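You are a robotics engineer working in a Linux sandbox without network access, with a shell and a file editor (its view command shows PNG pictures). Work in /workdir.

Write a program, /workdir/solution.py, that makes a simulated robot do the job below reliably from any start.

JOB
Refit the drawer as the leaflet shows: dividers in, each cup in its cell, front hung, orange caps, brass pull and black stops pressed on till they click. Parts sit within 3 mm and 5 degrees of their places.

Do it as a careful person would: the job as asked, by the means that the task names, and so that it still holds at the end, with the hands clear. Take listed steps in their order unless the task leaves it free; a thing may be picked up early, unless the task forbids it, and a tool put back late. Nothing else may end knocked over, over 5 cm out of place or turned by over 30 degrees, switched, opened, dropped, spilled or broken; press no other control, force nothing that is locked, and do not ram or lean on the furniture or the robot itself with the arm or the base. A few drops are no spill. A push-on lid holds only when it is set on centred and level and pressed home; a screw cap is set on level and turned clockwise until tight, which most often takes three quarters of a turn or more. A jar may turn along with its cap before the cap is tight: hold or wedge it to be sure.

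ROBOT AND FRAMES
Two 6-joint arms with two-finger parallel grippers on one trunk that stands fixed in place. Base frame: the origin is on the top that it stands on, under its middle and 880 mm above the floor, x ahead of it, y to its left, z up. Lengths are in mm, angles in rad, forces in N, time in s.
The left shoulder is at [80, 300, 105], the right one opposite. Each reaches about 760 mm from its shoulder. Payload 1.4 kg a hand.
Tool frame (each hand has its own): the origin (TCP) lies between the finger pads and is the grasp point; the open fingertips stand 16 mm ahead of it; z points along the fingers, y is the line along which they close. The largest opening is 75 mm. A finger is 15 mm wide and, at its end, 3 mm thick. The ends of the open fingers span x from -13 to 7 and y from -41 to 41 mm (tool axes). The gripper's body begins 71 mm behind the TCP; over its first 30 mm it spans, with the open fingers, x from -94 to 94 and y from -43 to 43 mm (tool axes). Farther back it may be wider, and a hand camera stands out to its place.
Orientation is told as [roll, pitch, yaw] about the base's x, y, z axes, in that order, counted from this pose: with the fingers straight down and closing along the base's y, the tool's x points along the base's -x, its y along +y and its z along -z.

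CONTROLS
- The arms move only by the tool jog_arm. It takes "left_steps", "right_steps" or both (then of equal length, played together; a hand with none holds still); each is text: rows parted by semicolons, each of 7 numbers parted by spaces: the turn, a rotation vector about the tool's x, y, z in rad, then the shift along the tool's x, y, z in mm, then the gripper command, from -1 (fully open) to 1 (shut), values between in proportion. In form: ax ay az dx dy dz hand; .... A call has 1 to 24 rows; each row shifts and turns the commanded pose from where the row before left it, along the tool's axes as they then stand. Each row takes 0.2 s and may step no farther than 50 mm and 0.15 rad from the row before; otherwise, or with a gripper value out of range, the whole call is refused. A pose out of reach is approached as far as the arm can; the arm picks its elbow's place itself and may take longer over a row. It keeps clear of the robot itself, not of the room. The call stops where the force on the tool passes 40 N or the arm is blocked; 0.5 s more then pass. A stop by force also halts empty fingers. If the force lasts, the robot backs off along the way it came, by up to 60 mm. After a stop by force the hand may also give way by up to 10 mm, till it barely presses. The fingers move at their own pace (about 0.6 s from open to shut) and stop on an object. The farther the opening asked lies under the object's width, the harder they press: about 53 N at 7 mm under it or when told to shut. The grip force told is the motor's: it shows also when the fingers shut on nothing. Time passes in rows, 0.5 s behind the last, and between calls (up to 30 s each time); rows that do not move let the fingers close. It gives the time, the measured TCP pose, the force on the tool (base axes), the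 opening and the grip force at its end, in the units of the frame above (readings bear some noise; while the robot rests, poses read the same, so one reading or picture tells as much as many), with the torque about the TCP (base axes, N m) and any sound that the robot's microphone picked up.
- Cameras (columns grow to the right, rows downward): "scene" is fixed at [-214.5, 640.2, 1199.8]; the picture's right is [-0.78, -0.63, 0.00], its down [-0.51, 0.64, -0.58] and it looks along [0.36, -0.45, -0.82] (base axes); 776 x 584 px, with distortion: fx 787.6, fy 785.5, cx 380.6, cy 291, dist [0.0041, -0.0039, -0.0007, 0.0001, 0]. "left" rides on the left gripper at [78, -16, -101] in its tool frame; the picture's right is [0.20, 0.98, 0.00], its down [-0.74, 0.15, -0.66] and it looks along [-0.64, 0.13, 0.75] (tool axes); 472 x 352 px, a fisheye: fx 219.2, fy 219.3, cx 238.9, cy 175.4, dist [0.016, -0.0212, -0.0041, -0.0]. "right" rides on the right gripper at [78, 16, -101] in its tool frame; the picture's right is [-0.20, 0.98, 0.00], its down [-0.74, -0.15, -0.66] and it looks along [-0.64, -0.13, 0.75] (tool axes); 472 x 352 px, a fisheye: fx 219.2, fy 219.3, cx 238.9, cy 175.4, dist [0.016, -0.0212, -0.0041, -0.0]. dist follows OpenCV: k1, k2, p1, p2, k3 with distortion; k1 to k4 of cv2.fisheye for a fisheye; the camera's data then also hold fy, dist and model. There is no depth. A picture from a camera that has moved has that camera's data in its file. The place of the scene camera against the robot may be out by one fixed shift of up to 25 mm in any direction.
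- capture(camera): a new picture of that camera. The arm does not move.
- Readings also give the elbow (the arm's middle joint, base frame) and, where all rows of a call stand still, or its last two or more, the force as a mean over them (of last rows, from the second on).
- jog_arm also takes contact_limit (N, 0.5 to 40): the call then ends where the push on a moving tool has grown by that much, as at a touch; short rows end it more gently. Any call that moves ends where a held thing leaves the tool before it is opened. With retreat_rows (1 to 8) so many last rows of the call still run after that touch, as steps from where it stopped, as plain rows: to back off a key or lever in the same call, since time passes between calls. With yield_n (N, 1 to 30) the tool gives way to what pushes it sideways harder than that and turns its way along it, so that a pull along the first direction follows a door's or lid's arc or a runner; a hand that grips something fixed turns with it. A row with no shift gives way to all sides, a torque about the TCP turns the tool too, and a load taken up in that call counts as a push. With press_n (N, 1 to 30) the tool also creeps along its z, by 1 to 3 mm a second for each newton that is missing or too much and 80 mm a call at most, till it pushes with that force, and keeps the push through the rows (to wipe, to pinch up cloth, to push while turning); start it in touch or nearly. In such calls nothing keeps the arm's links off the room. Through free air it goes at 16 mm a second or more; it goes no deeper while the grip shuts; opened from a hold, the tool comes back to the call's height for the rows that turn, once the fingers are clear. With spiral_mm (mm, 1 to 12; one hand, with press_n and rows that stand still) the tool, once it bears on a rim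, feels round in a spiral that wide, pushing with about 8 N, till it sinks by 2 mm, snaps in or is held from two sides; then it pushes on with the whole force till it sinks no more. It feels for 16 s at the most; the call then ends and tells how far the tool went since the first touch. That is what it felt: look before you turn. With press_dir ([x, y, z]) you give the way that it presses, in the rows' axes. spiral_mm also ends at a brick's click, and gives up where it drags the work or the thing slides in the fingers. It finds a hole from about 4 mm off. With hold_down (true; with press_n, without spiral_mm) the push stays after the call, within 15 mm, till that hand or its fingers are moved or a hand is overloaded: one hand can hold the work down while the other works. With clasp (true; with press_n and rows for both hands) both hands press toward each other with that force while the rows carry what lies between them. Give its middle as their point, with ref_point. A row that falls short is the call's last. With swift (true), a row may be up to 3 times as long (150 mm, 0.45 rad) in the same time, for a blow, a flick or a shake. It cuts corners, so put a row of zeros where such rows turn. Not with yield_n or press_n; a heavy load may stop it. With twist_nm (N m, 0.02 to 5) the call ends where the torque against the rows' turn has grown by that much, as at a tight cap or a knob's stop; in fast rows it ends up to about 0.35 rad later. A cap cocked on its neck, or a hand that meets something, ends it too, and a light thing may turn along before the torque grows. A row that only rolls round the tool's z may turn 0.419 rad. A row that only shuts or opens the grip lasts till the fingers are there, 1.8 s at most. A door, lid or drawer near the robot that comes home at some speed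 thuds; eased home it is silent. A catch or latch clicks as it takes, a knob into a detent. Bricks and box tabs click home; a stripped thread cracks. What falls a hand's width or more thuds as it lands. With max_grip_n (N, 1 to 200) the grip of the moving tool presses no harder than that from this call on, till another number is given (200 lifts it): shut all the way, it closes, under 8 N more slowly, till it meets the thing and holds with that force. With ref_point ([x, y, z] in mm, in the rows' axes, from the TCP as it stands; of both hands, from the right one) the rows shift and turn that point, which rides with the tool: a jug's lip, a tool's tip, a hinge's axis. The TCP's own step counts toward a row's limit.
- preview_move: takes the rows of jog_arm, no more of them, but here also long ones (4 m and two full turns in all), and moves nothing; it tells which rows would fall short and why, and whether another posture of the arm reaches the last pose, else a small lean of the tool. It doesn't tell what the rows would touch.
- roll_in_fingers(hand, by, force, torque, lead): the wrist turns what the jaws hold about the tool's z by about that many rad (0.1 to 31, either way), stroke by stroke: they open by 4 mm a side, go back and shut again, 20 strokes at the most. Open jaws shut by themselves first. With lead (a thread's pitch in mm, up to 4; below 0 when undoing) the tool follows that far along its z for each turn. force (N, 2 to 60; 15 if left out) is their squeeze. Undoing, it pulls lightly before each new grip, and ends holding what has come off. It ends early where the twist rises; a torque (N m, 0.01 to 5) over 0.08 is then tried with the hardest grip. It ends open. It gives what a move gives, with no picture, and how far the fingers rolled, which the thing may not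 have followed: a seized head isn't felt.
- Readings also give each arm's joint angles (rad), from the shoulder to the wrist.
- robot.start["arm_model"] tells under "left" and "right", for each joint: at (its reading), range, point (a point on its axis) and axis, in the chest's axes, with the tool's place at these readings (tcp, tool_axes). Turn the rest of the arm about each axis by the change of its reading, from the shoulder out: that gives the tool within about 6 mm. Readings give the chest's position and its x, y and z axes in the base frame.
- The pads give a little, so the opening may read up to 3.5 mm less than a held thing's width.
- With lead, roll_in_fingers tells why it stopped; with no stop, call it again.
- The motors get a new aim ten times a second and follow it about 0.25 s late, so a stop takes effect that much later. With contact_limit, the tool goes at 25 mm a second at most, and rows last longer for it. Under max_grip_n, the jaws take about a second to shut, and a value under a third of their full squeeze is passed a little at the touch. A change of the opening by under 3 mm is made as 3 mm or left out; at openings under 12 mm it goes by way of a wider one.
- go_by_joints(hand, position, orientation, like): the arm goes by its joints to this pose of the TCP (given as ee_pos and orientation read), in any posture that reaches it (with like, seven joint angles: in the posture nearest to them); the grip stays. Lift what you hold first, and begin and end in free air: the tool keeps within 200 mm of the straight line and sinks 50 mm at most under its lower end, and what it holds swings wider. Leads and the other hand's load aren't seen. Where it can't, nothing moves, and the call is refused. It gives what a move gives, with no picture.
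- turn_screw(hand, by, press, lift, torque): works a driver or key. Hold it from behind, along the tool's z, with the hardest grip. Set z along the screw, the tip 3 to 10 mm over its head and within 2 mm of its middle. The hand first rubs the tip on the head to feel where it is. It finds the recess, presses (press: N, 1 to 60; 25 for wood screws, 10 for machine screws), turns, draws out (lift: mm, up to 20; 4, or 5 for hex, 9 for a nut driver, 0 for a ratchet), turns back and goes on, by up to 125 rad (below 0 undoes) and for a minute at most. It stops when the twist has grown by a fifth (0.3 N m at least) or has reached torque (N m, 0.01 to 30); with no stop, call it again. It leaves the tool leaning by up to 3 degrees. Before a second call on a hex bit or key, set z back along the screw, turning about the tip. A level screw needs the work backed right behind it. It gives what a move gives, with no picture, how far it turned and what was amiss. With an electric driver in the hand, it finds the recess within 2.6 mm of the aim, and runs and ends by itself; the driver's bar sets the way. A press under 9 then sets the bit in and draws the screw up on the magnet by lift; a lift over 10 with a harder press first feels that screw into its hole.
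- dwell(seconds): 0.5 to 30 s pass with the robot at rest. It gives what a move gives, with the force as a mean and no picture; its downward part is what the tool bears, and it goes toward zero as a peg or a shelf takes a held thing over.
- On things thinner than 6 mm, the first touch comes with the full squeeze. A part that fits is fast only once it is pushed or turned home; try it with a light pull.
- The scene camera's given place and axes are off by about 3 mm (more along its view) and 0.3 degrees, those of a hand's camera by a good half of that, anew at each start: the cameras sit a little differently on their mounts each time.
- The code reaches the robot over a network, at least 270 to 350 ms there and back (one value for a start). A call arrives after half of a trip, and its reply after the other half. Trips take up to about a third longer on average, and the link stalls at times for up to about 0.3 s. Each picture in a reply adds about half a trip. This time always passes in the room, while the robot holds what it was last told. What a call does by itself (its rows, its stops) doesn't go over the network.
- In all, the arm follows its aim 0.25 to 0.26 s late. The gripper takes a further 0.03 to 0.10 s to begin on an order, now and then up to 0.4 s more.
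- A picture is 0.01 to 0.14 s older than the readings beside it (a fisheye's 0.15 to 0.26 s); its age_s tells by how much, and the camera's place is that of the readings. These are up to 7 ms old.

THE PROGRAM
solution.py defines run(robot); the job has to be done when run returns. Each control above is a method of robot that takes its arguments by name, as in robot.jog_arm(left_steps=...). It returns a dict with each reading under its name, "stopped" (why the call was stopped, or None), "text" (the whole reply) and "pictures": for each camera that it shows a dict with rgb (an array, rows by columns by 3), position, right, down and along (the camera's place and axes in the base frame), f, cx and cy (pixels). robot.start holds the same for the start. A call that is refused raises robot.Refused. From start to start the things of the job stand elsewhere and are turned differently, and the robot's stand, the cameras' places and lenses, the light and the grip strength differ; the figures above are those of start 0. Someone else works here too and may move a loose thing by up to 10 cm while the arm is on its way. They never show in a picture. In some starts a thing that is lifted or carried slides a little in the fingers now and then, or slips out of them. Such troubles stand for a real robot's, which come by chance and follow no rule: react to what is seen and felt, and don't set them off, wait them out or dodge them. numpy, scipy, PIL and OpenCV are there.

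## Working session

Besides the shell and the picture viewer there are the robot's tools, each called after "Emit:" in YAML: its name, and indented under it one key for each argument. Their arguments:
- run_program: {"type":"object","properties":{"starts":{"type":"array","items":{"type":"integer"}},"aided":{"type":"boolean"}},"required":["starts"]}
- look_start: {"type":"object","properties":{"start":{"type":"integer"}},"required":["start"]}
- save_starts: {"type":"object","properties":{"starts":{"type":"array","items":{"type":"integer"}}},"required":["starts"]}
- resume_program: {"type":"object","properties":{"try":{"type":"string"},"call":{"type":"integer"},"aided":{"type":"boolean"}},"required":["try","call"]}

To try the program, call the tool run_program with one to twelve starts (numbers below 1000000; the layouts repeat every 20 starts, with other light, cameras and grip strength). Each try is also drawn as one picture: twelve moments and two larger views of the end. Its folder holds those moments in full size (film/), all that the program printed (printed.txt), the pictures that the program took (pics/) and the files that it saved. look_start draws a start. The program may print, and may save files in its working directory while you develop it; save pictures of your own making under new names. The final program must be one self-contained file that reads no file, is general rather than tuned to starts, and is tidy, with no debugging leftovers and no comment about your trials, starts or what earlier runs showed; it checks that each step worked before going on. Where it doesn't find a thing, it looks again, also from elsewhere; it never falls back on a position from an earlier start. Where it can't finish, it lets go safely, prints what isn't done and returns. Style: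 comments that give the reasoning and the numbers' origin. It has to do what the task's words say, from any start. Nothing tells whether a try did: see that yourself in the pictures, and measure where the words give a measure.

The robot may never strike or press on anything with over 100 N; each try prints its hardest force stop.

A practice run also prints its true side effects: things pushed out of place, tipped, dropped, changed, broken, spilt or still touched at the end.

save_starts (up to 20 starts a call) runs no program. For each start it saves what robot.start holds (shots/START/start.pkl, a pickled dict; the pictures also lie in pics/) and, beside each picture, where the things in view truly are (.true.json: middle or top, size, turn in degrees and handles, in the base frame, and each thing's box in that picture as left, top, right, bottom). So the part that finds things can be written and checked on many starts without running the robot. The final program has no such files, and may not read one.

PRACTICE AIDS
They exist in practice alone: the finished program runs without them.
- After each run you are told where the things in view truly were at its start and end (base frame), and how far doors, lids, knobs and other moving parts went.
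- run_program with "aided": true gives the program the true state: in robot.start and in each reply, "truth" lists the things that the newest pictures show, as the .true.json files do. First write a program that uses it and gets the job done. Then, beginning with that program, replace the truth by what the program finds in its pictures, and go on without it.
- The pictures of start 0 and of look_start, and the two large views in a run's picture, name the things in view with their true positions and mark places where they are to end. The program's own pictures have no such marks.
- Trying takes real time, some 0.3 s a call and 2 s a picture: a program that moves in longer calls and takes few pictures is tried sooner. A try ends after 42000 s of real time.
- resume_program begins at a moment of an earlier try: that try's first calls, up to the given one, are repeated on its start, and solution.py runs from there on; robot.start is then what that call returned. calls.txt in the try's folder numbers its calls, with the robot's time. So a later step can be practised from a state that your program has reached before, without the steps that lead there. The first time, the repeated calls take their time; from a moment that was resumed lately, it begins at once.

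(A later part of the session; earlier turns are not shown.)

```bash
cd /workdir && ls && wc -l src/*.py dev/*.py && cat src/a_geometry.py src/b_kit.py
```

```text
dev
layouts.txt
mk.py
pics
runs
shots
solution.py
src
start0
v
   164 src/a_geometry.py
   124 src/b_kit.py
   160 src/c_vision.py
   348 src/d_arm.py
   163 src/e_bench.py
   158 src/f_skills.py
    48 src/g_job.py
    38 dev/base.py
    42 dev/cam.py
    11 dev/exp1.py
    15 dev/exp2.py
    23 dev/exp3.py
    17 dev/exp4.py
    19 dev/exp5.py
    33 dev/exp6.py
    40 dev/exp7.py
    52 dev/feat.py
     6 dev/fl.py
     9 dev/fl2.py
    27 dev/harness.py
    39 dev/kinfit.py
    41 dev/ld.py
    13 dev/leaf.py
    34 dev/mdl.py
    16 dev/mont.py
    32 dev/offl.py
     9 dev/pv.py
     8 dev/t.py
   145 dev/trk.py
    80 dev/wrap.py
  1914 total
import itertools

import cv2
import numpy as np
from scipy.ndimage import gaussian_filter1d, uniform_filter1d
from scipy.spatial.transform import Rotation

inv = np.linalg.inv
norm = np.linalg.norm
RNG = np.random.default_rng(0)
SIDES = (-1, 1)


class Setback(Exception):
    """A step did not work; the caller may look again and try anew."""


# ---------------------------------------------------------------- poses
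# Poses are 4 x 4 matrices, and most helpers also take stacks of them.

def frame(shift=(0, 0, 0), turn=(0, 0, 0)):
    """The pose with this shift and this rotation vector."""
    shift, turn = np.broadcast_arrays(np.asarray(shift, float), np.asarray(turn, float))
    pose = np.zeros(shift.shape[:-1] + (4, 4))
    rotation = Rotation.from_rotvec(turn.reshape(-1, 3).copy())
    pose[..., :3, :3] = rotation.as_matrix().reshape(shift.shape + (3,))
    pose[..., :3, 3] = shift
    pose[..., 3, 3] = 1
    return pose


def upright(x, y, z, yaw=0.0):
    return frame((x, y, z), (0, 0, yaw))


def raised(pose, height):
    return frame((0, 0, height)) @ pose


def turn_of(matrix):
    return Rotation.from_matrix(matrix.reshape(-1, 3, 3)).as_rotvec().reshape(matrix.shape[:-1])


def gap(a, b):
    """Shift and turn, in the outer frame's axes, that take pose a to pose b."""
    turn = turn_of(b[..., :3, :3] @ np.swapaxes(a[..., :3, :3], -1, -2))
    return np.concatenate([b[..., :3, 3] - a[..., :3, 3], turn], -1)


def motion(step, centre):
    """The rigid motion that turns by step[3:] about centre and shifts by step[:3]."""
    return frame(centre + step[:3], step[3:]) @ frame(-centre)


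def carry(pose, points):
    return points @ np.swapaxes(pose[..., :3, :3], -1, -2) + pose[..., None, :3, 3]


DOWN = frame(turn=(0, np.pi, 0))        # the tool with its fingers straight down


def hand_pose(point, yaw, tilt):
    """Fingers down, leaning about their closing line so that they point away from the camera."""
    return upright(*point, yaw) @ frame(turn=(0, -tilt, 0)) @ DOWN


# ---------------------------------------------------------------- things

class Thing:
    """A rigid body: edges to match in pictures, and blocks that hide and obstruct."""

    def __init__(self, name):
        self.name = name
        self.pose = np.eye(4)
        self.lines = np.zeros((0, 2, 3))    # short straight pieces of its edges
        self.posts = []                     # round uprights, whose outline depends on the eye
        self.blocks = np.zeros((0, 6, 4))   # convex solids, six planes each
        self.corners = np.zeros((0, 8, 3))
        self.skin = np.zeros((0, 3))        # points along the blocks' edges

    def line(self, *points):
        """Edges through the points, in pieces short enough to look straight in a fisheye."""
            ends = np.linspace(a, b, max(1, round(norm(np.subtract(a, b)) / 12)) + 1)
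            self.lines = np.concatenate([self.lines, np.stack([ends[:-1], ends[1:]], 1)])

    def ring(self, x, y, z, radius):
        angles = np.linspace(0, 2 * np.pi, 13 if radius > 5 else 7)
        reach = radius / np.cos(angles[1] / 2)      # so that each piece touches the circle
        self.line(*[(x + reach * np.cos(a), y + reach * np.sin(a), z) for a in angles])

    def block(self, xs, ys, zs, end_xs=None, end_ys=None, spacing=12):
        """A box; with end_xs or end_ys it tapers to these ranges at its second z."""
        ranges = (xs, ys), (end_xs or xs, end_ys or ys)
        corners = np.array([(ranges[k][0][i], ranges[k][1][j], zs[k])
                            for i, j, k in np.ndindex(2, 2, 2)], float).reshape(2, 2, 2, 3)
        middle = corners.mean((0, 1, 2))
        planes, skin = [], [self.skin]
        for axis in range(3):
            faces = np.moveaxis(corners, axis, 0).reshape(2, 4, 3)
            for face in faces:
                normal = np.cross(face[3] - face[0], face[2] - face[1])
                normal *= np.sign(normal @ (face[0] - middle)) / norm(normal)
                planes.append([*normal, -normal @ face[0]])
            skin += [np.linspace(a, b, int(norm(a - b) / spacing) + 2) for a, b in zip(*faces)]
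        self.blocks = np.concatenate([self.blocks, [planes]])
        self.corners = np.concatenate([self.corners, corners.reshape(1, 8, 3)])
        skin = np.concatenate(skin)
        self.skin = skin[np.unique(np.round(skin / 2), axis=0, return_index=True)[1]]

    def box(self, xs, ys, zs):
        """A block with all its edges."""
        self.block(xs, ys, zs)
        for z in zs:
            self.line(*[(xs[i], ys[j], z) for i, j in ((0, 0), (0, 1), (1, 1), (1, 0), (0, 0))])
        for x, y in itertools.product(xs, ys):
            self.line((x, y, zs[0]), (x, y, zs[1]))

    def post(self, x, y, zs, radius):
        self.posts.append((x, y, zs, radius))
        half = 0.7 * radius                         # a square inside the circle
        self.block((x - half, x + half), (y - half, y + half), zs)

    def edges(self, eye):
        """Its edge pieces in the kit's frame, with the posts' outlines as seen from eye."""
        eye = carry(inv(self.pose), eye[None])[0]
        pieces = [self.lines]
        for x, y, zs, radius in self.posts:
            bearing = np.arctan2(eye[1] - y, eye[0] - x)
            spread = np.arccos(radius / max(np.hypot(eye[0] - x, eye[1] - y), radius))
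            pieces += [[[(x + radius * np.cos(a), y + radius * np.sin(a), z) for z in zs]]
                       for a in (bearing - spread, bearing + spread)]
        return carry(self.pose, np.concatenate(pieces))

    def solids(self):
        return self.blocks @ inv(self.pose)


def solids_of(things):
    return np.concatenate([thing.solids() for thing in things])


def room(points, solids):
    """For each point its distance from the nearest solid, a little short at corners."""
    planes = np.swapaxes(solids, 0, 1).astype(np.float32)
    flat = points.reshape(-1, 3).astype(np.float32)
    outside = flat @ planes[0, :, :3].T + planes[0, :, 3]
    for plane in planes[1:]:
        np.maximum(outside, flat @ plane[:, :3].T + plane[:, 3], out=outside)
    return outside.min(1).reshape(points.shape[:-1])


def hidden(points, eye, solids):
    """Which points lie behind a solid. These shrink a little, so as not to hide their own edges."""
    enter = np.zeros((len(points), len(solids)), np.float32)
    leave = np.ones_like(enter)
    for plane in np.swapaxes(solids, 0, 1):
        here = (points @ plane[:, :3].T + plane[:, 3] + 0.15).astype(np.float32)
        fall = here - (plane[:, :3] @ eye + plane[:, 3] + 0.15).astype(np.float32)
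        cut = here / np.where(np.abs(fall) < 1e-6, 1e-6, fall)
        enter = np.where(fall > -1e-6, np.maximum(enter, cut), enter)
        leave = np.where(fall > -1e-6, leave, np.minimum(leave, cut))
    return (enter < leave).any(1)


# ---------------------------------------------------------------- the kit
# Sizes are the kit's own, in mm. The kit's frame has its origin on the table under the
# drawer's middle, x toward the drawer's back and z up.

BOARD, FLOOR, RIM = 16.0, 30.0, 85.8        # heights: work board, drawer floor, wall tops
LONG_GROOVES, SHORT_GROOVES = (34, -34), (-90, -30, 30, 90)
FRONT_STUDS = [(-87, -126), (-87, 126)]
BACK_STUDS = [(108, -120), (108, 120)]
STUD_TOP = 99.0


def spans(half, cuts, width):
    """What is left of -half..half between cuts of this width."""
    ends = [-half] + [c + s * width / 2 for c in sorted(cuts) for s in SIDES] + [half]
    return list(zip(ends[::2], ends[1::2]))


def make_drawer():
    """200 x 300 inside; 8 mm walls lined with 4 mm plates, whose 6.6 mm gaps are the grooves."""
    drawer = Thing("drawer")
    outline = [(112, 162), (112, -162), (-112, -162), (-112, 162), (112, 162)]
    for z in (24, RIM):
        drawer.line(*[(x, y, z) for x, y in outline])
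    drawer.block((-112, 112), (-162, 162), (BOARD, FLOOR))
    for x, y in outline[1:]:
        drawer.line((x, y, 24), (x, y, RIM))
    for s in SIDES:
        drawer.block((104 * s, 112 * s), (-162, 162), (FLOOR, RIM))
        drawer.block((-112, 112), (154 * s, 162 * s), (FLOOR, RIM))
        for a, b in spans(150, SHORT_GROOVES, 6.6):
            drawer.block((100 * s, 104 * s), (a, b), (FLOOR, RIM - 2))
            drawer.line((100 * s, a, RIM - 5), (100 * s, a, FLOOR), (100 * s, b, FLOOR),
                        (100 * s, b, RIM - 5))
            drawer.line((100 * s, a + 3, RIM), (100 * s, b - 3, RIM))
        for a, b in spans(100, LONG_GROOVES, 6.6):
            drawer.block((a, b), (150 * s, 154 * s), (FLOOR, RIM - 2))
            drawer.line((a, 150 * s, RIM - 5), (a, 150 * s, FLOOR), (b, 150 * s, FLOOR),
                        (b, 150 * s, RIM - 5))
            drawer.line((a + 3, 150 * s, RIM), (b - 3, 150 * s, RIM))
        # The corner blocks that carry the front's studs.
        drawer.block((-100, -75), (114 * s, 150 * s), (FLOOR, RIM))
        drawer.line((-75, 114 * s, FLOOR), (-75, 114 * s, RIM))
        for z in (FLOOR, RIM):
            drawer.line((-100, 114 * s, z), (-75, 114 * s, z), (-75, 150 * s, z))
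    for x, y in FRONT_STUDS:
        drawer.post(x, y, (RIM, STUD_TOP - 1), 2.9)
    for x, y in BACK_STUDS:
        drawer.post(x, y, (RIM, STUD_TOP - 3), 2.4)
    return drawer


def make_board():
    """The work board with the blocks that hold the drawer and the leaflet's plinth."""
    board = Thing("board")
    board.block((-147, 323), (-430, 430), (0, BOARD))
    board.line((200, -430, BOARD), (-147, -430, BOARD), (-147, 430, BOARD), (200, 430, BOARD))
    board.block((-1000, 1000), (-1000, 1000), (-50, 0))
    board.block((123, 200), (-200, 200), (BOARD, 61))
    for s in SIDES:
        board.block((-87, -37), (162 * s, 177 * s), (BOARD, 38))
        board.block((43, 93), (162 * s, 177 * s), (BOARD, 38))
    return board


def make_leaflet():
    """It leans back by 30 degrees; its frame has z up the sheet and x into it."""
    leaflet = Thing("leaflet")
    leaflet.block((0, 60), (-210, 210), (0, 320))
    leaflet.pose = frame((125, 0, 60), (0, np.pi / 6, 0))
    return leaflet


def make_hand(opening):
    """A gripper in its tool frame: wedge fingers that flare on the side away from the camera."""
    hand = Thing("hand")
    for s in SIDES:
        def across(thickness):
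            return s * opening / 2, s * (opening / 2 + thickness)
        hand.block((-6, 5), across(3), (16, 0), (-13, 7), across(6), spacing=6)
        hand.block((-13, 7), across(6), (0, -45), (-47, 10), across(19), spacing=8)
        hand.block((-47, 10), across(19), (-45, -72), (-94, 11), across(27), spacing=20)
    hand.block((-94, 3), (-46, 46), (-72, -100), spacing=30)
    hand.block((-76, -12), (-32, 32), (-100, -260), spacing=60)
    return hand


class Part(Thing):
    """A thing to fit. Its frame has z up and its origin in the middle of its underside."""

    def __init__(self, name, size):
        super().__init__(name)
        self.size = np.array(size, float)
        # Errors of place are judged at the corners of its underside.
        self.marks = np.array([(i, j, 0) for i in SIDES for j in SIDES]) * self.size / 2
        self.turns = (0, np.pi)         # turns about z that leave it looking the same
        self.squeeze = 200              # N; 200 is the full grip
        self.weight = 0.3               # N
        self.known = False              # its pose is measured and it has not been touched since
        self.grips = []                 # tool poses in its frame, with the width between the pads

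    def add_grips(self, height, widths, tilts, point=(0, 0)):
        """Grips from above; widths maps the hand's yaw to the part's width that way."""
        self.grips += [(hand_pose((*point, height), yaw, tilt), width, tilt)
                       for yaw, width in widths.items() for tilt in tilts]


def make_divider(name, length, notches, notch_z):
    """6 x 36 mm strips with 6.6 mm notches that reach half way, from notch_z."""
    part = Part(name, (length, 6, 36))
    part.block((-length / 2, length / 2), (-3, 3), (18, 36 - notch_z))
    for y in (-3, 3):
        part.line((-length / 2, y, notch_z), (-length / 2, y, 36 - notch_z),
                  (length / 2, y, 36 - notch_z), (length / 2, y, notch_z))
    for a, b in spans(length / 2, notches, 6.6):
        part.block((a, b), (-3, 3), (18, notch_z))
        part.line(*[(x, y, notch_z) for x, y in ((a, -3), (b, -3), (b, 3), (a, 3), (a, -3))])
    for x, y in itertools.product(notches, (-3, 3)):
        part.line((x - 3.3, y, notch_z), (x - 3.3, y, 18), (x + 3.3, y, 18), (x + 3.3, y, notch_z))
    for s in SIDES:
        part.line((s * length / 2, -3, 36 - notch_z), (s * length / 2, 3, 36 - notch_z))
    part.add_grips(27, {0: 6, np.pi: 6}, np.radians([10, 15, 20, 25]))
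    return part
```

```bash
cd /workdir && cat src/c_vision.py src/d_arm.py
```

```text
# ---------------------------------------------------------------- pictures

def camera_pose(picture):
    pose = frame(picture["position"])
    u, _, vt = np.linalg.svd(np.array([picture["right"], picture["down"], picture["along"]]).T)
    pose[:3, :3] = u @ vt
    return pose


class Lens:
    """A hand camera's fisheye."""

    def __init__(self, picture):
        self.focal = np.array([picture["f"], picture["fy"]])
        self.centre = np.array([picture["cx"], picture["cy"]])
        self.dist = np.r_[np.asarray(picture["dist"])[::-1], 1]
        self.shape = picture["rgb"].shape[:2]

    def project(self, points):
        off_axis = norm(points[..., :2], axis=-1) + 1e-9
        angle = np.arctan2(off_axis, points[..., 2])
        bounded = np.minimum(angle, 1.2)            # the polynomial folds back farther out
        scale = angle * np.polyval(self.dist, bounded ** 2) / off_axis
        return points[..., :2] * scale[..., None] * self.focal + self.centre

    def mask(self, hand, mount):
        """The pixels that show the room: inside the image circle and beside the own hand."""
        covered = np.zeros(self.shape, np.uint8)
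        weights = np.linspace(0, 1, 5)[:, None, None, None]
        for corners in carry(inv(mount), hand.corners):
            filled = (corners[:, None] * weights + corners[None] * (1 - weights)).reshape(-1, 3)
            cv2.fillConvexPoly(covered, cv2.convexHull(self.project(filled).astype(np.int32)), 1)
        free = np.zeros(self.shape, np.uint8)
        cv2.circle(free, tuple(int(v) for v in self.centre), 228, 1, -1)
        free[:2] = free[-2:] = free[:, :2] = free[:, -2:] = 0
        return (free > 0) & (cv2.dilate(covered, np.ones((5, 5), np.uint8)) == 0)


class View:
    """A camera at a pose in the kit's frame, with or without a picture."""

    def __init__(self, lens, pose, mask, rgb=None):
        self.lens, self.pose, self.mask = lens, pose, mask
        if rgb is not None:
            # Logarithms make a contrast the same in light and shade; colour counts double,
            # since shadows change it little.
            self.logs = np.log(rgb.astype(np.float32) + 12)
            self.tones = 2 * self.logs - self.logs.mean(2, keepdims=True)

    def pixels(self, points):
        return self.lens.project((points - self.pose[:3, 3]) @ self.pose[:3, :3])

    def shows(self, points, solids):
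        """Which points are in the picture with nothing in front of them."""
        column, row = np.rint(self.pixels(points)).astype(int).T
        seen = self.mask[row.clip(0, self.mask.shape[0] - 1), column.clip(0, self.mask.shape[1] - 1)]
        seen[seen] = ~hidden(points[seen], self.pose[:3, 3], solids)
        return seen

    def visible_edges(self, things, solids):
        edges = np.concatenate([thing.edges(self.pose[:3, 3]) for thing in things])
        for share in (0.15, 0.85):
            edges = edges[self.shows(edges[:, 0] * share + edges[:, 1] * (1 - share), solids)]
        return edges[norm(self.pixels(edges[:, 0]) - self.pixels(edges[:, 1]), axis=1) > 2]

    def slopes(self, edges, centre):
        """Per edge piece: pixels that it moves sideways for each mm and rad of a motion about
        centre, its normal in the picture, and a weight that grows with its length there."""
        along = self.pixels(edges[:, 1]) - self.pixels(edges[:, 0])
        length = norm(along, axis=1) + 1e-9
        normal = along[:, ::-1] * (-1, 1) / length[:, None]
        middle = edges.mean(1)
        moves = self.pixels(middle[:, None] + 0.01 * np.eye(3)) - self.pixels(middle)[:, None]
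        slope = (moves * normal[:, None]).sum(2) / 0.01
        return np.hstack([slope, np.cross(middle - centre, slope)]), normal, np.minimum(length / 12, 1)

    def contrasts(self, edges, normal, reach, step):
        """Per edge piece: the contrast across it at offsets from -reach to reach pixels."""
        shares = np.linspace(0.12, 0.88, 7)[:, None]
        spots = self.pixels(edges[:, :1] * (1 - shares) + edges[:, 1:] * shares)
        offsets = np.arange(-reach - 1, reach + 1.01, step)
        grid = (spots[:, :, None] + offsets[:, None] * normal[:, None, None]).astype(np.float32)
        if not len(edges):
            return np.zeros((0, len(offsets) - round(2 / step)))
        tones = cv2.remap(self.tones, grid.reshape(-1, len(offsets), 2), None, cv2.INTER_CUBIC,
                          borderMode=cv2.BORDER_REPLICATE).reshape(*grid.shape[:3], 3).mean(1)
        span = round(2 / step)
        return norm(tones[:, span:] - tones[:, :-span], axis=2) / np.sqrt(3)


PIXEL_NOISE = 0.5       # how well one edge piece is located, in pixels


def probe(sights, move, centre, reach, step):
    """Slopes, weights and contrasts of the edges of all sights (view, edges) after a motion."""
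    found = []
    for view, edges in sights:
        edges = carry(move, edges)
        slopes, normal, weight = view.slopes(edges, centre)
        found.append((slopes, weight, view.contrasts(edges, normal, reach, step)))
    return [np.concatenate(column) for column in zip(*found)]


def rough_fit(sights, centre, spread):
    """Search the motions that the covariance spread allows, from blurred to sharp contrasts."""
    root = np.linalg.cholesky(spread)
    slopes = np.concatenate([view.slopes(edges, centre)[0] for view, edges in sights]) @ root
    blur = np.percentile(norm(slopes, axis=1), 80)
    reach = int(np.clip(3 * blur + 10, 12, 45))
    _, weight, contrast = probe(sights, np.eye(4), centre, reach, 1.0)
    contrast = contrast / (contrast + 0.15)         # a faint edge counts nearly like a strong one
    slopes, rows = slopes.astype(np.float32), np.arange(len(slopes)) * (2 * reach + 1)
    tries, scatter = RNG.normal(size=(3000, 6)).astype(np.float32), 0.5
    for width in np.geomspace(np.clip(blur / 3, 1, 3), 0.7, 7):
        ridge = gaussian_filter1d(contrast, width, axis=1)
        ridge = (ridge - uniform_filter1d(ridge, 21, axis=1)) * weight[:, None] * width
        ridge[:, [0, -1]] = 0
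        offsets = (tries @ slopes.T + (reach + 0.5)).astype(np.int32).clip(0, 2 * reach)
        score = ridge.ravel()[rows + offsets].sum(1) - 0.15 * (tries ** 2).sum(1)
        best = tries[np.argsort(-score)[:80]]
        noise = RNG.normal(size=(1600, 6)) * RNG.uniform(0.1, 1, (1600, 1)) * scatter
        tries = np.concatenate([best, np.repeat(best, 20, 0) + noise]).astype(np.float32)
        scatter *= 0.62
    return root @ best[0]


def register(sights, centre, spread):
    """Find the motion about centre that lays the edges on those in the pictures.

    Gives the motion (shift and turn), the information that the pictures hold about it, and the
    share of the edges' length that has found a partner.
    """
    if sum(len(edges) for _, edges in sights) < 4:
        return np.zeros(6), np.zeros((6, 6)), 0.0
    step = rough_fit(sights, centre, spread)
    for widths in ((1.5, 1.2, 1.0), (0.8, 0.6, 0.6, 0.6)):
        slopes, weight, contrast = probe(sights, motion(step, centre), centre + step[:3], 5, 0.5)
        before, here, after = contrast[:, :-2], contrast[:, 1:-1], contrast[:, 2:]
        peak = (here > before) & (here >= after) & (here > 0.03)
        shift = 0.5 * (before - after) / np.minimum(before - 2 * here + after, -1e-9)
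        place = (np.arange(1, contrast.shape[1] - 1) + np.where(peak, shift, 0)) * 0.5 - 5
        strength = np.where(peak, here / (here + 0.12), 0)
        rows, more = np.arange(len(slopes)), np.zeros(6)
        for width in widths:
            odds = strength * np.exp(-0.5 * ((place - (slopes @ more)[:, None]) / width) ** 2)
            partner = odds.argmax(1)
            trust = weight * odds[rows, partner] ** 2 / (odds.sum(1) + 1e-9)
            information = slopes.T @ (slopes * trust[:, None]) / PIXEL_NOISE ** 2
            pull = slopes.T @ (trust * place[rows, partner]) / PIXEL_NOISE ** 2
            more = np.linalg.solve(information + inv(spread), pull - inv(spread) @ step)
        step = gap(frame(centre), frame(centre + step[:3] + more[:3], more[3:]) @ frame(turn=step[3:]))
    return step, information, trust.sum() / weight.sum()


def spread_of(shifts, turns, axes=np.eye(3)):
    """The covariance of a pose with these standard errors along and about the given axes."""
    both = np.kron(np.eye(2), axes)
    return both @ np.diag(np.r_[shifts, turns] ** 2) @ both.T


# ---------------------------------------------------------------- arms

JOINTS = [0, 1, 3, 4, 5, 6]     # the readings' third angle is always zero
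ROW_TIME = 0.2

# Per joint, from the shoulder out.
STIFFNESS = np.array([85, 85, 85, 10, 10, 10]) * 1e3        # N mm per rad of command error
FRICTION = np.array([6, 17, 15, 12, 11, 10]) * 1e-3         # rad of command error before it moves
PLAY = np.array([2.9, 0.8, 0.5, 1.7, 1.7, 2.3]) * 1e-3      # rad that the link trails the motor
DELAY = np.array([0.08, 0.08, 0.08, 0.2, 0.2, 0.2])         # s that it trails a moving command
RUN_UP = np.array([14, 0, 0, 0, -24, 24]) * 1e-3            # rad, for joints that a descent leaves still

# What the pictures teach about an arm, and how far each figure may be out at first: the base's
# shift and turn against the kit, the joints' zeros, their sag per 100 mm of the hand's lever,
# the camera's seat, and an error of each joint that holds only near the present posture.
BASE, ZERO, SAG, SEAT, NEAR = (slice(i, i + 6) for i in range(0, 30, 6))
DOUBT = np.array([30, 30, 8, 0.02, 0.02, 0.08] + [0.01, 0.02, 0.02, 0.045, 0.045, 0.045]
                 + [1e-4, 0.004, 0.004, 0.015, 0.015, 0.005] + [1.5, 1.5, 2, 0.003, 0.003, 0.003]
                 + [0.0015, 0.0015, 0.0015, 0.0025, 0.0025, 0.0025])
VIEW_NOISE = spread_of([0.15] * 3, [0.001] * 3)     # what the edge model itself is out by


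class Arm:
    """One arm. Its angles are the motors' readings, less the play."""

    def __init__(self, robot, side):
        self.robot, self.side = robot, side
        start, model = robot.start, robot.start["arm_model"][side]
        chest = np.array(start["chest position"])
        self.rest = np.array(model["at"])[JOINTS]
        self.limits = np.array(model["range"])[JOINTS].T
        self.points = np.array(model["point"])[JOINTS] + chest
        self.axes = np.array(model["axis"])[JOINTS]
        self.axes /= norm(self.axes, axis=1, keepdims=True)
        self.screws = np.zeros((6, 4, 4))
        self.screws[:, :3, :3] = np.cross(np.eye(3), self.axes[:, None])
        self.screws[:, :3, 3] = np.cross(self.points, self.axes)
        self.rest_tool = frame(model["tcp"] + chest, turn_of(np.array(model["tool_axes"]).T))
        self.lens = Lens(start["pictures"][side])
        self.mount = inv(self.told_pose(start)) @ camera_pose(start["pictures"][side])
        self.state, self.spread = np.zeros(30), np.diag(DOUBT ** 2)
        self.state[0] = -300        # first guess: the drawer is amid the space that both hands reach
        self.motors, self.play = np.array(start[side + "_joint angles"])[JOINTS], np.zeros(6)
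        # Per joint, how far the command must lead: a part for either way, and one that changes
        # sign with the way. Their spread is in units of one move's scatter.
        self.leads = np.stack([np.zeros(6), FRICTION + PLAY], 1)
        self.lead_spread = np.tile(np.diag([2.0, 0.7]), (6, 1, 1))
        self.tie, self.ties, self.settled = self.mount, 0, False
        self.load, self.in_hand, self.hand_opening = None, None, None
        self.forearm = Thing("forearm")
        self.forearm.block((-40, 300), (-45, 45), (-45, 70), spacing=60)
        self.read(start)
        self.command, self.synced, self.asked_opening = self.motors, False, self.opening
        self.seen_at = self.home = self.angles

    # -- kinematics

    def chain(self, angles):
        """The model's tool pose and Jacobian in the robot's frame, and the joints' places."""
        change = (angles - self.rest)[..., None, None]
        steps = (np.eye(4) + np.sin(change) * self.screws
                 + (1 - np.cos(change)) * (self.screws @ self.screws))
        links = [steps[..., 0, :, :]]
        for joint in range(1, 6):
            links.append(links[-1] @ steps[..., joint, :, :])
        tool, links = links[-1] @ self.rest_tool, np.stack(links, -3)
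        axes = (links[..., :3, :3] @ self.axes[..., None])[..., 0]
        places = carry(links, self.points[:, None])[..., 0, :]
        slopes = np.concatenate([np.cross(axes, tool[..., None, :3, 3] - places), axes], -1)
        return tool, np.swapaxes(slopes, -1, -2), places

    def model(self, angles):
        return self.chain(angles)[0]

    def tool(self, angles=None, state=None):
        """Where the tool truly is, in the kit's frame, by what the pictures have taught."""
        angles = self.angles if angles is None else angles
        state = self.state if state is None else state
        levers = (self.chain(angles)[1][..., 2, :] - self.chain(self.rest)[1][2]) / 100
        true = angles + state[..., ZERO] + state[..., SAG] * levers + state[..., NEAR]
        return self.base(state) @ self.model(true)

    @staticmethod
    def base(state):
        return frame(turn=state[..., 3:6]) @ frame(state[..., :3])

    def seat(self, state=None):
        seat = (self.state if state is None else state)[..., SEAT]
        return self.mount @ frame(seat[..., :3], seat[..., 3:])

    def camera(self, state=None):
        return self.tool(state=state) @ self.seat(state)

    def slopes(self, angles):
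        """The Jacobian in the kit's axes."""
        return np.kron(np.eye(2), self.base(self.state)[:3, :3]) @ self.chain(angles + self.state[ZERO])[1]

    def solve(self, pose, guess=None):
        """Angles that put the tool at pose; not a number where there are none."""
        if guess is None:
            # Turn the resting posture toward the pose, and its last joint to the pose's yaw.
            local = inv(self.base(self.state)) @ pose
            offset = carry(local, np.array([[-44.0, 0, -180]]))[..., 0, :] - self.points[0]
            bearing = np.arctan2(offset[..., 1], offset[..., 0])
            yaw = np.arctan2(-local[..., 0, 1], local[..., 1, 1])
            guess = np.broadcast_to(self.rest, bearing.shape + (6,)).copy()
            guess[..., 0] = bearing * self.axes[0, 2]
            guess[..., 5] = (yaw - bearing + np.pi) % (2 * np.pi) - np.pi
        angles = np.broadcast_to(guess, pose.shape[:-2] + (6,)).copy()
        for _ in range(16):
            error = gap(self.tool(angles), pose)[..., None]
            step = np.linalg.solve(self.slopes(angles) + 1e-9 * np.eye(6), error)[..., 0]
            size = np.abs(step).max(-1, keepdims=True)
            angles += step * np.minimum(1, 0.4 / (size + 1e-12))
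            if size.max() < 2e-5:
                break
        return np.where(size < 1e-3, angles, np.nan)

    def margin(self, angles):
        """How far the nearest joint is from its limit; -1 where there are no angles."""
        free = np.minimum(angles - self.limits[0], self.limits[1] - angles).min(-1)
        return np.nan_to_num(free, nan=-1.0)

    def elbow_room(self, angles):
        """Roughly, the mm that hand and camera have to spare from the own base and upper arm."""
        tool, _, places = self.chain(angles)
        points = carry(tool, np.array([(0, 0, -100), self.mount[:3, 3]]))
        spare = []
        for low, high in ((places[..., 0, :] * (1, 1, 0), places[..., 1, :]),
                          (places[..., 1, :], places[..., 2, :])):
            bone, offset = (high - low)[..., None, :], points - low[..., None, :]
            share = ((offset * bone).sum(-1) / (bone ** 2).sum(-1)).clip(0, 1)
            spare.append((norm(offset - share[..., None] * bone, axis=-1) - (115, 70)).min(-1))
        return np.minimum(*spare)

    # -- learning from pictures

    def camera_slopes(self):
        return gap(self.camera(), self.camera(self.state + 1e-5 * np.eye(30))).T / 1e-5

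    def camera_spread(self):
        """Let the near errors fade with the way gone, and tell how unsure the camera's pose is."""
        keep = np.ones(30)
        keep[NEAR] = np.exp(-norm(self.angles - self.seen_at) / 0.6 - 0.03)
        self.state, self.seen_at = self.state * keep, self.angles
        self.spread = self.spread * np.outer(keep, keep) + np.diag(DOUBT ** 2 * (1 - keep ** 2))
        slopes = self.camera_slopes()
        return slopes @ self.spread @ slopes.T + VIEW_NOISE

    def learn(self, camera, information):
        """A Kalman step, given the camera's likeliest pose after a picture."""
        before = self.state
        for _ in range(3):
            slopes = self.camera_slopes()
            spread = slopes @ self.spread @ slopes.T + VIEW_NOISE
            gain = self.spread @ slopes.T @ inv(spread)
            self.state = before + gain @ (gap(self.camera(), camera) + slopes @ (self.state - before))
        self.spread = self.spread - gain @ (spread - inv(inv(spread) + information)) @ gain.T
        self.update_bodies()

    # -- readings

    def told_pose(self, reply):
        turn = Rotation.from_euler("xyz", reply[self.side + "_orientation"]).as_rotvec()
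        return frame(reply[self.side + "_ee_pos"], turn) @ DOWN

    def read(self, reply):
        self.opening = reply[self.side + "_opening"]
        self.read_pose(self.told_pose(reply), np.array(reply[self.side + "_joint angles"])[JOINTS])

    def read_pose(self, told, motors):
        """Take the motors' angles from the told pose, which is steadier than their own readings."""
        for _ in range(3):
            tool, slopes, _ = self.chain(motors)
            motors = motors + np.linalg.solve(slopes, gap(tool, told))
        self.play = np.clip(self.play + motors - self.motors, -PLAY, PLAY)
        self.motors, self.angles = motors, motors - self.play
        self.update_bodies()

    def update_bodies(self):
        opening = round(self.opening)
        if opening != self.hand_opening:
            self.hand_opening, self.hand = opening, self.shape(opening)
            self.mask = self.lens.mask(make_hand(opening), self.mount)
        self.hand.pose = self.tool()
        elbow, wrist = carry(self.base(self.state), self.chain(self.angles)[2][2:4])
        x, y, z = wrist - elbow
        self.forearm.pose = upright(*elbow, np.arctan2(y, x)) @ frame(turn=(0, -np.arctan2(z, np.hypot(x, y)), 0))
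        if self.load:
            self.load.pose = self.hand.pose @ self.in_hand

    def bodies(self):
        return [self.hand, self.forearm]

    def shape(self, opening):
        """The gripper with its camera, a 20 mm cube on a stick."""
        hand = make_hand(opening)
        x, y, z = self.mount[:3, 3]
        hand.block((x - 13, x + 15), (y - 13, y + 13), (z + 9, z - 19), spacing=30)
        return hand

    def snap(self):
        """A picture. Its camera's place is the newest reading, by way of their mean tie at rest."""
        picture = self.robot.capture(camera=self.side)["pictures"][self.side]
        camera = camera_pose(picture)
        if self.settled:
            self.ties += 1
            step = gap(self.tie, inv(self.model(self.motors)) @ camera) / self.ties
            self.tie = motion(step, self.tie[:3, 3]) @ self.tie
        self.read_pose(camera @ inv(self.tie), self.motors)
        self.settled = False
        return picture["rgb"]

    # -- moving

    def rows(self, commands):
        poses = self.model(np.vstack([self.command, commands]))
        steps = inv(poses[:-1]) @ poses[1:]
        grip = np.full((len(steps), 1), np.clip(1 - self.asked_opening / 37.5, -1, 1))
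        table = np.hstack([turn_of(steps[:, :3, :3]), steps[:, :3, 3], grip])
        return {self.side + "_steps": "; ".join(" ".join("%.5f" % v for v in row) for row in table)}

    def can_follow(self, path):
        """Ask the robot, which knows best where it would meet itself."""
        try:
            return "fall short" not in self.robot.preview_move(**self.rows(path))["text"]
        except self.robot.Refused:
            return False

    def send(self, commands, **options):
        """Command these motor angles, one set a row. Gives the replies' text."""
        ends = np.vstack([self.command, np.clip(commands, *(self.limits + [[0.002], [-0.002]]))])
        steps = gap(self.model(ends[:-1]), self.model(ends[1:]))
        rows = np.maximum(norm(steps[:, :3], axis=1) / 46, norm(steps[:, 3:], axis=1) / 0.14)
        commands, text = np.vstack([np.linspace(a, b, int(n) + 2)[1:]   # a row's limits: 50, 0.15
                                    for a, b, n in zip(ends, ends[1:], rows)]), ""
        for first in range(0, len(commands), 24):
            chunk = commands[first:first + 24]
            try:
                reply = self.robot.jog_arm(**self.rows(chunk), **options)
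            except self.robot.Refused as refusal:
                raise Setback("a move was refused: %s" % refusal)
            self.command, self.settled = chunk[-1], False
            self.read(reply)
            text += reply["text"]
            if reply["stopped"] or "short" in reply["text"]:
                self.command, self.synced = self.motors, False
                raise Setback("the %s arm stopped: %s" % (self.side, reply["stopped"] or "no reach"))
        return text

    def sync(self):
        """In free air: set the command outright, since rows only tell changes of it."""
        pose = self.model(self.motors)
        turn = Rotation.from_matrix((pose @ DOWN)[:3, :3]).as_euler("xyz")
        try:
            reply = self.robot.go_by_joints(hand=self.side, position=pose[:3, 3].tolist(),
                                            orientation=turn.tolist(),
                                            like=np.insert(self.motors, 2, 0).tolist())
        except self.robot.Refused:
            return
        self.command, self.synced = self.motors, True
        self.read(reply)

    def bearing(self, angles, force):
        """The command's lead that makes the soft joints push with force (N, kit's axes)."""
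        return (np.swapaxes(self.slopes(angles)[..., :3, :], -1, -2) @ force[..., None])[..., 0] / STIFFNESS

    def follow(self, path, speed, settle=3, push=0.0, free=True):
        """Move along a path of angles, commanding ahead of friction and weight.

        speed (mm/s) and push (N, downward) hold for the whole path or for each of its points.
        The error left by a move through free air teaches how far ahead to command next time.
        """
        path = np.vstack([self.angles, path])
        # The way of the farthest point of the hand or of a divider, about 200 mm out.
        steps = gap(self.model(path[:-1]), self.model(path[1:]))
        ways = np.maximum(norm(steps[:, :3], axis=1), np.abs(np.diff(path, axis=0)).max(1) * 250)
        times = np.r_[0, np.cumsum(ways / speed + 1e-6)]
        # An even pace with soft ends; these last longer for a fast move.
        even = np.ones(int(np.ceil(times[-1] / ROW_TIME)))
        eased = np.r_[0, np.cumsum(np.convolve(even, np.ones(2 + 2 * (np.min(speed) > 50))))]
        eased *= times[-1] / eased[-1]
        aims = np.stack([np.interp(eased, times, column) for column in path.T], 1)
        pushes = np.interp(eased, times[1:], np.broadcast_to(push, len(ways))) - self.weight()
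        pace = np.vstack([aims[2:] - aims[:-2], np.zeros(6)]) / (2 * ROW_TIME)
        senses, sense, anchor, turned = [], np.zeros(6), aims[0].copy(), aims[0].copy()
        for aim in np.vstack([aims[2:], aims[-1]]):
            moving = (np.abs(aim - anchor) > 2e-3) | ((aim - anchor) * sense > 0)
            turned = np.where(moving & (np.sign(aim - anchor) != sense), anchor, turned)
            sense, anchor = np.where(moving, np.sign(aim - anchor), sense), np.where(moving, aim, anchor)
            senses.append(sense)
        commands = (aims[1:] + self.leads[:, 0] + np.array(senses) * self.leads[:, 1] + DELAY * pace
                    + self.bearing(aims[1:], pushes[1:, None] * (0, 0, -1)))
        text = self.send(np.vstack([commands] + [commands[-1]] * settle))
        # The readings miss a turn back within the call, which takes up the play anew.
        sense = np.where(np.abs(aims[-1] - turned) > 8e-3, sense, 0)
        self.play = np.where(sense != 0, sense * PLAY, self.play)
        self.read_pose(self.model(self.motors), self.motors)
        self.lead_spread[:, 0, 0] += (norm(path[-1] - path[0]) / 0.8) ** 2 + 0.06
        self.settled = settle >= 3
        if free and self.settled:
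            basis = np.stack([np.abs(sense), sense], 1)
            pull = (self.lead_spread @ basis[..., None])[..., 0]
            gain = pull / ((pull * basis).sum(1, keepdims=True) + 1)
            self.leads += gain * np.clip(aims[-1] - self.angles, -0.025, 0.025)[:, None]
            self.lead_spread -= gain[:, :, None] * pull[:, None]
        return text

    def weight(self):
        return self.load.weight if self.load else 0.0

    def reach(self, poses):
        """The angles, near the present ones, for these tool poses."""
        path = self.solve(np.array(poses), self.angles)
        if self.margin(path).min() < 0:
            raise Setback("the %s arm cannot reach" % self.side)
        return path

    def slide(self, pose, speed, **options):
        """Go straight to a tool pose."""
        here = self.tool()
        step = gap(here, pose)
        shares = np.linspace(0, 1, int(norm(step[:3]) / 8) + 2)[1:, None]
        poses = frame(here[:3, 3] + shares * step[:3], shares * step[3:]) @ frame(-here[:3, 3]) @ here
        return self.follow(self.reach(poses), speed, **options)

    def approach(self, pose, onward=0.0, speed=9, free=True):
        """Come down on a tool pose, and go on down by onward at speed.

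        Small corrections are lost in the friction. So each joint takes a run-up, always from
        the same side, and trails its command as it did the time before.
        """
        heights = np.r_[8, np.linspace(0, -onward, int(np.ceil(onward / 8)) + 1)]
        path = self.reach([raised(pose, height) for height in heights])
        path[0] += RUN_UP
        return self.follow(path, np.r_[30, 16, [speed] * (len(path) - 2)], free=free)

    def relax(self):
        """Put each command in the middle of its joint's friction, so that nothing presses."""
        slack = self.angles + self.leads[:, 0] + self.bearing(self.angles, np.array([0, 0, self.weight()]))
        count = int(np.abs(slack - self.command).max() / 0.04) + 1
        return self.send(np.linspace(self.command, slack, count + 1)[1:])

    def set_opening(self, opening, **options):
        self.asked_opening = opening
        return self.send(np.array([self.command] * 3), **options)
```

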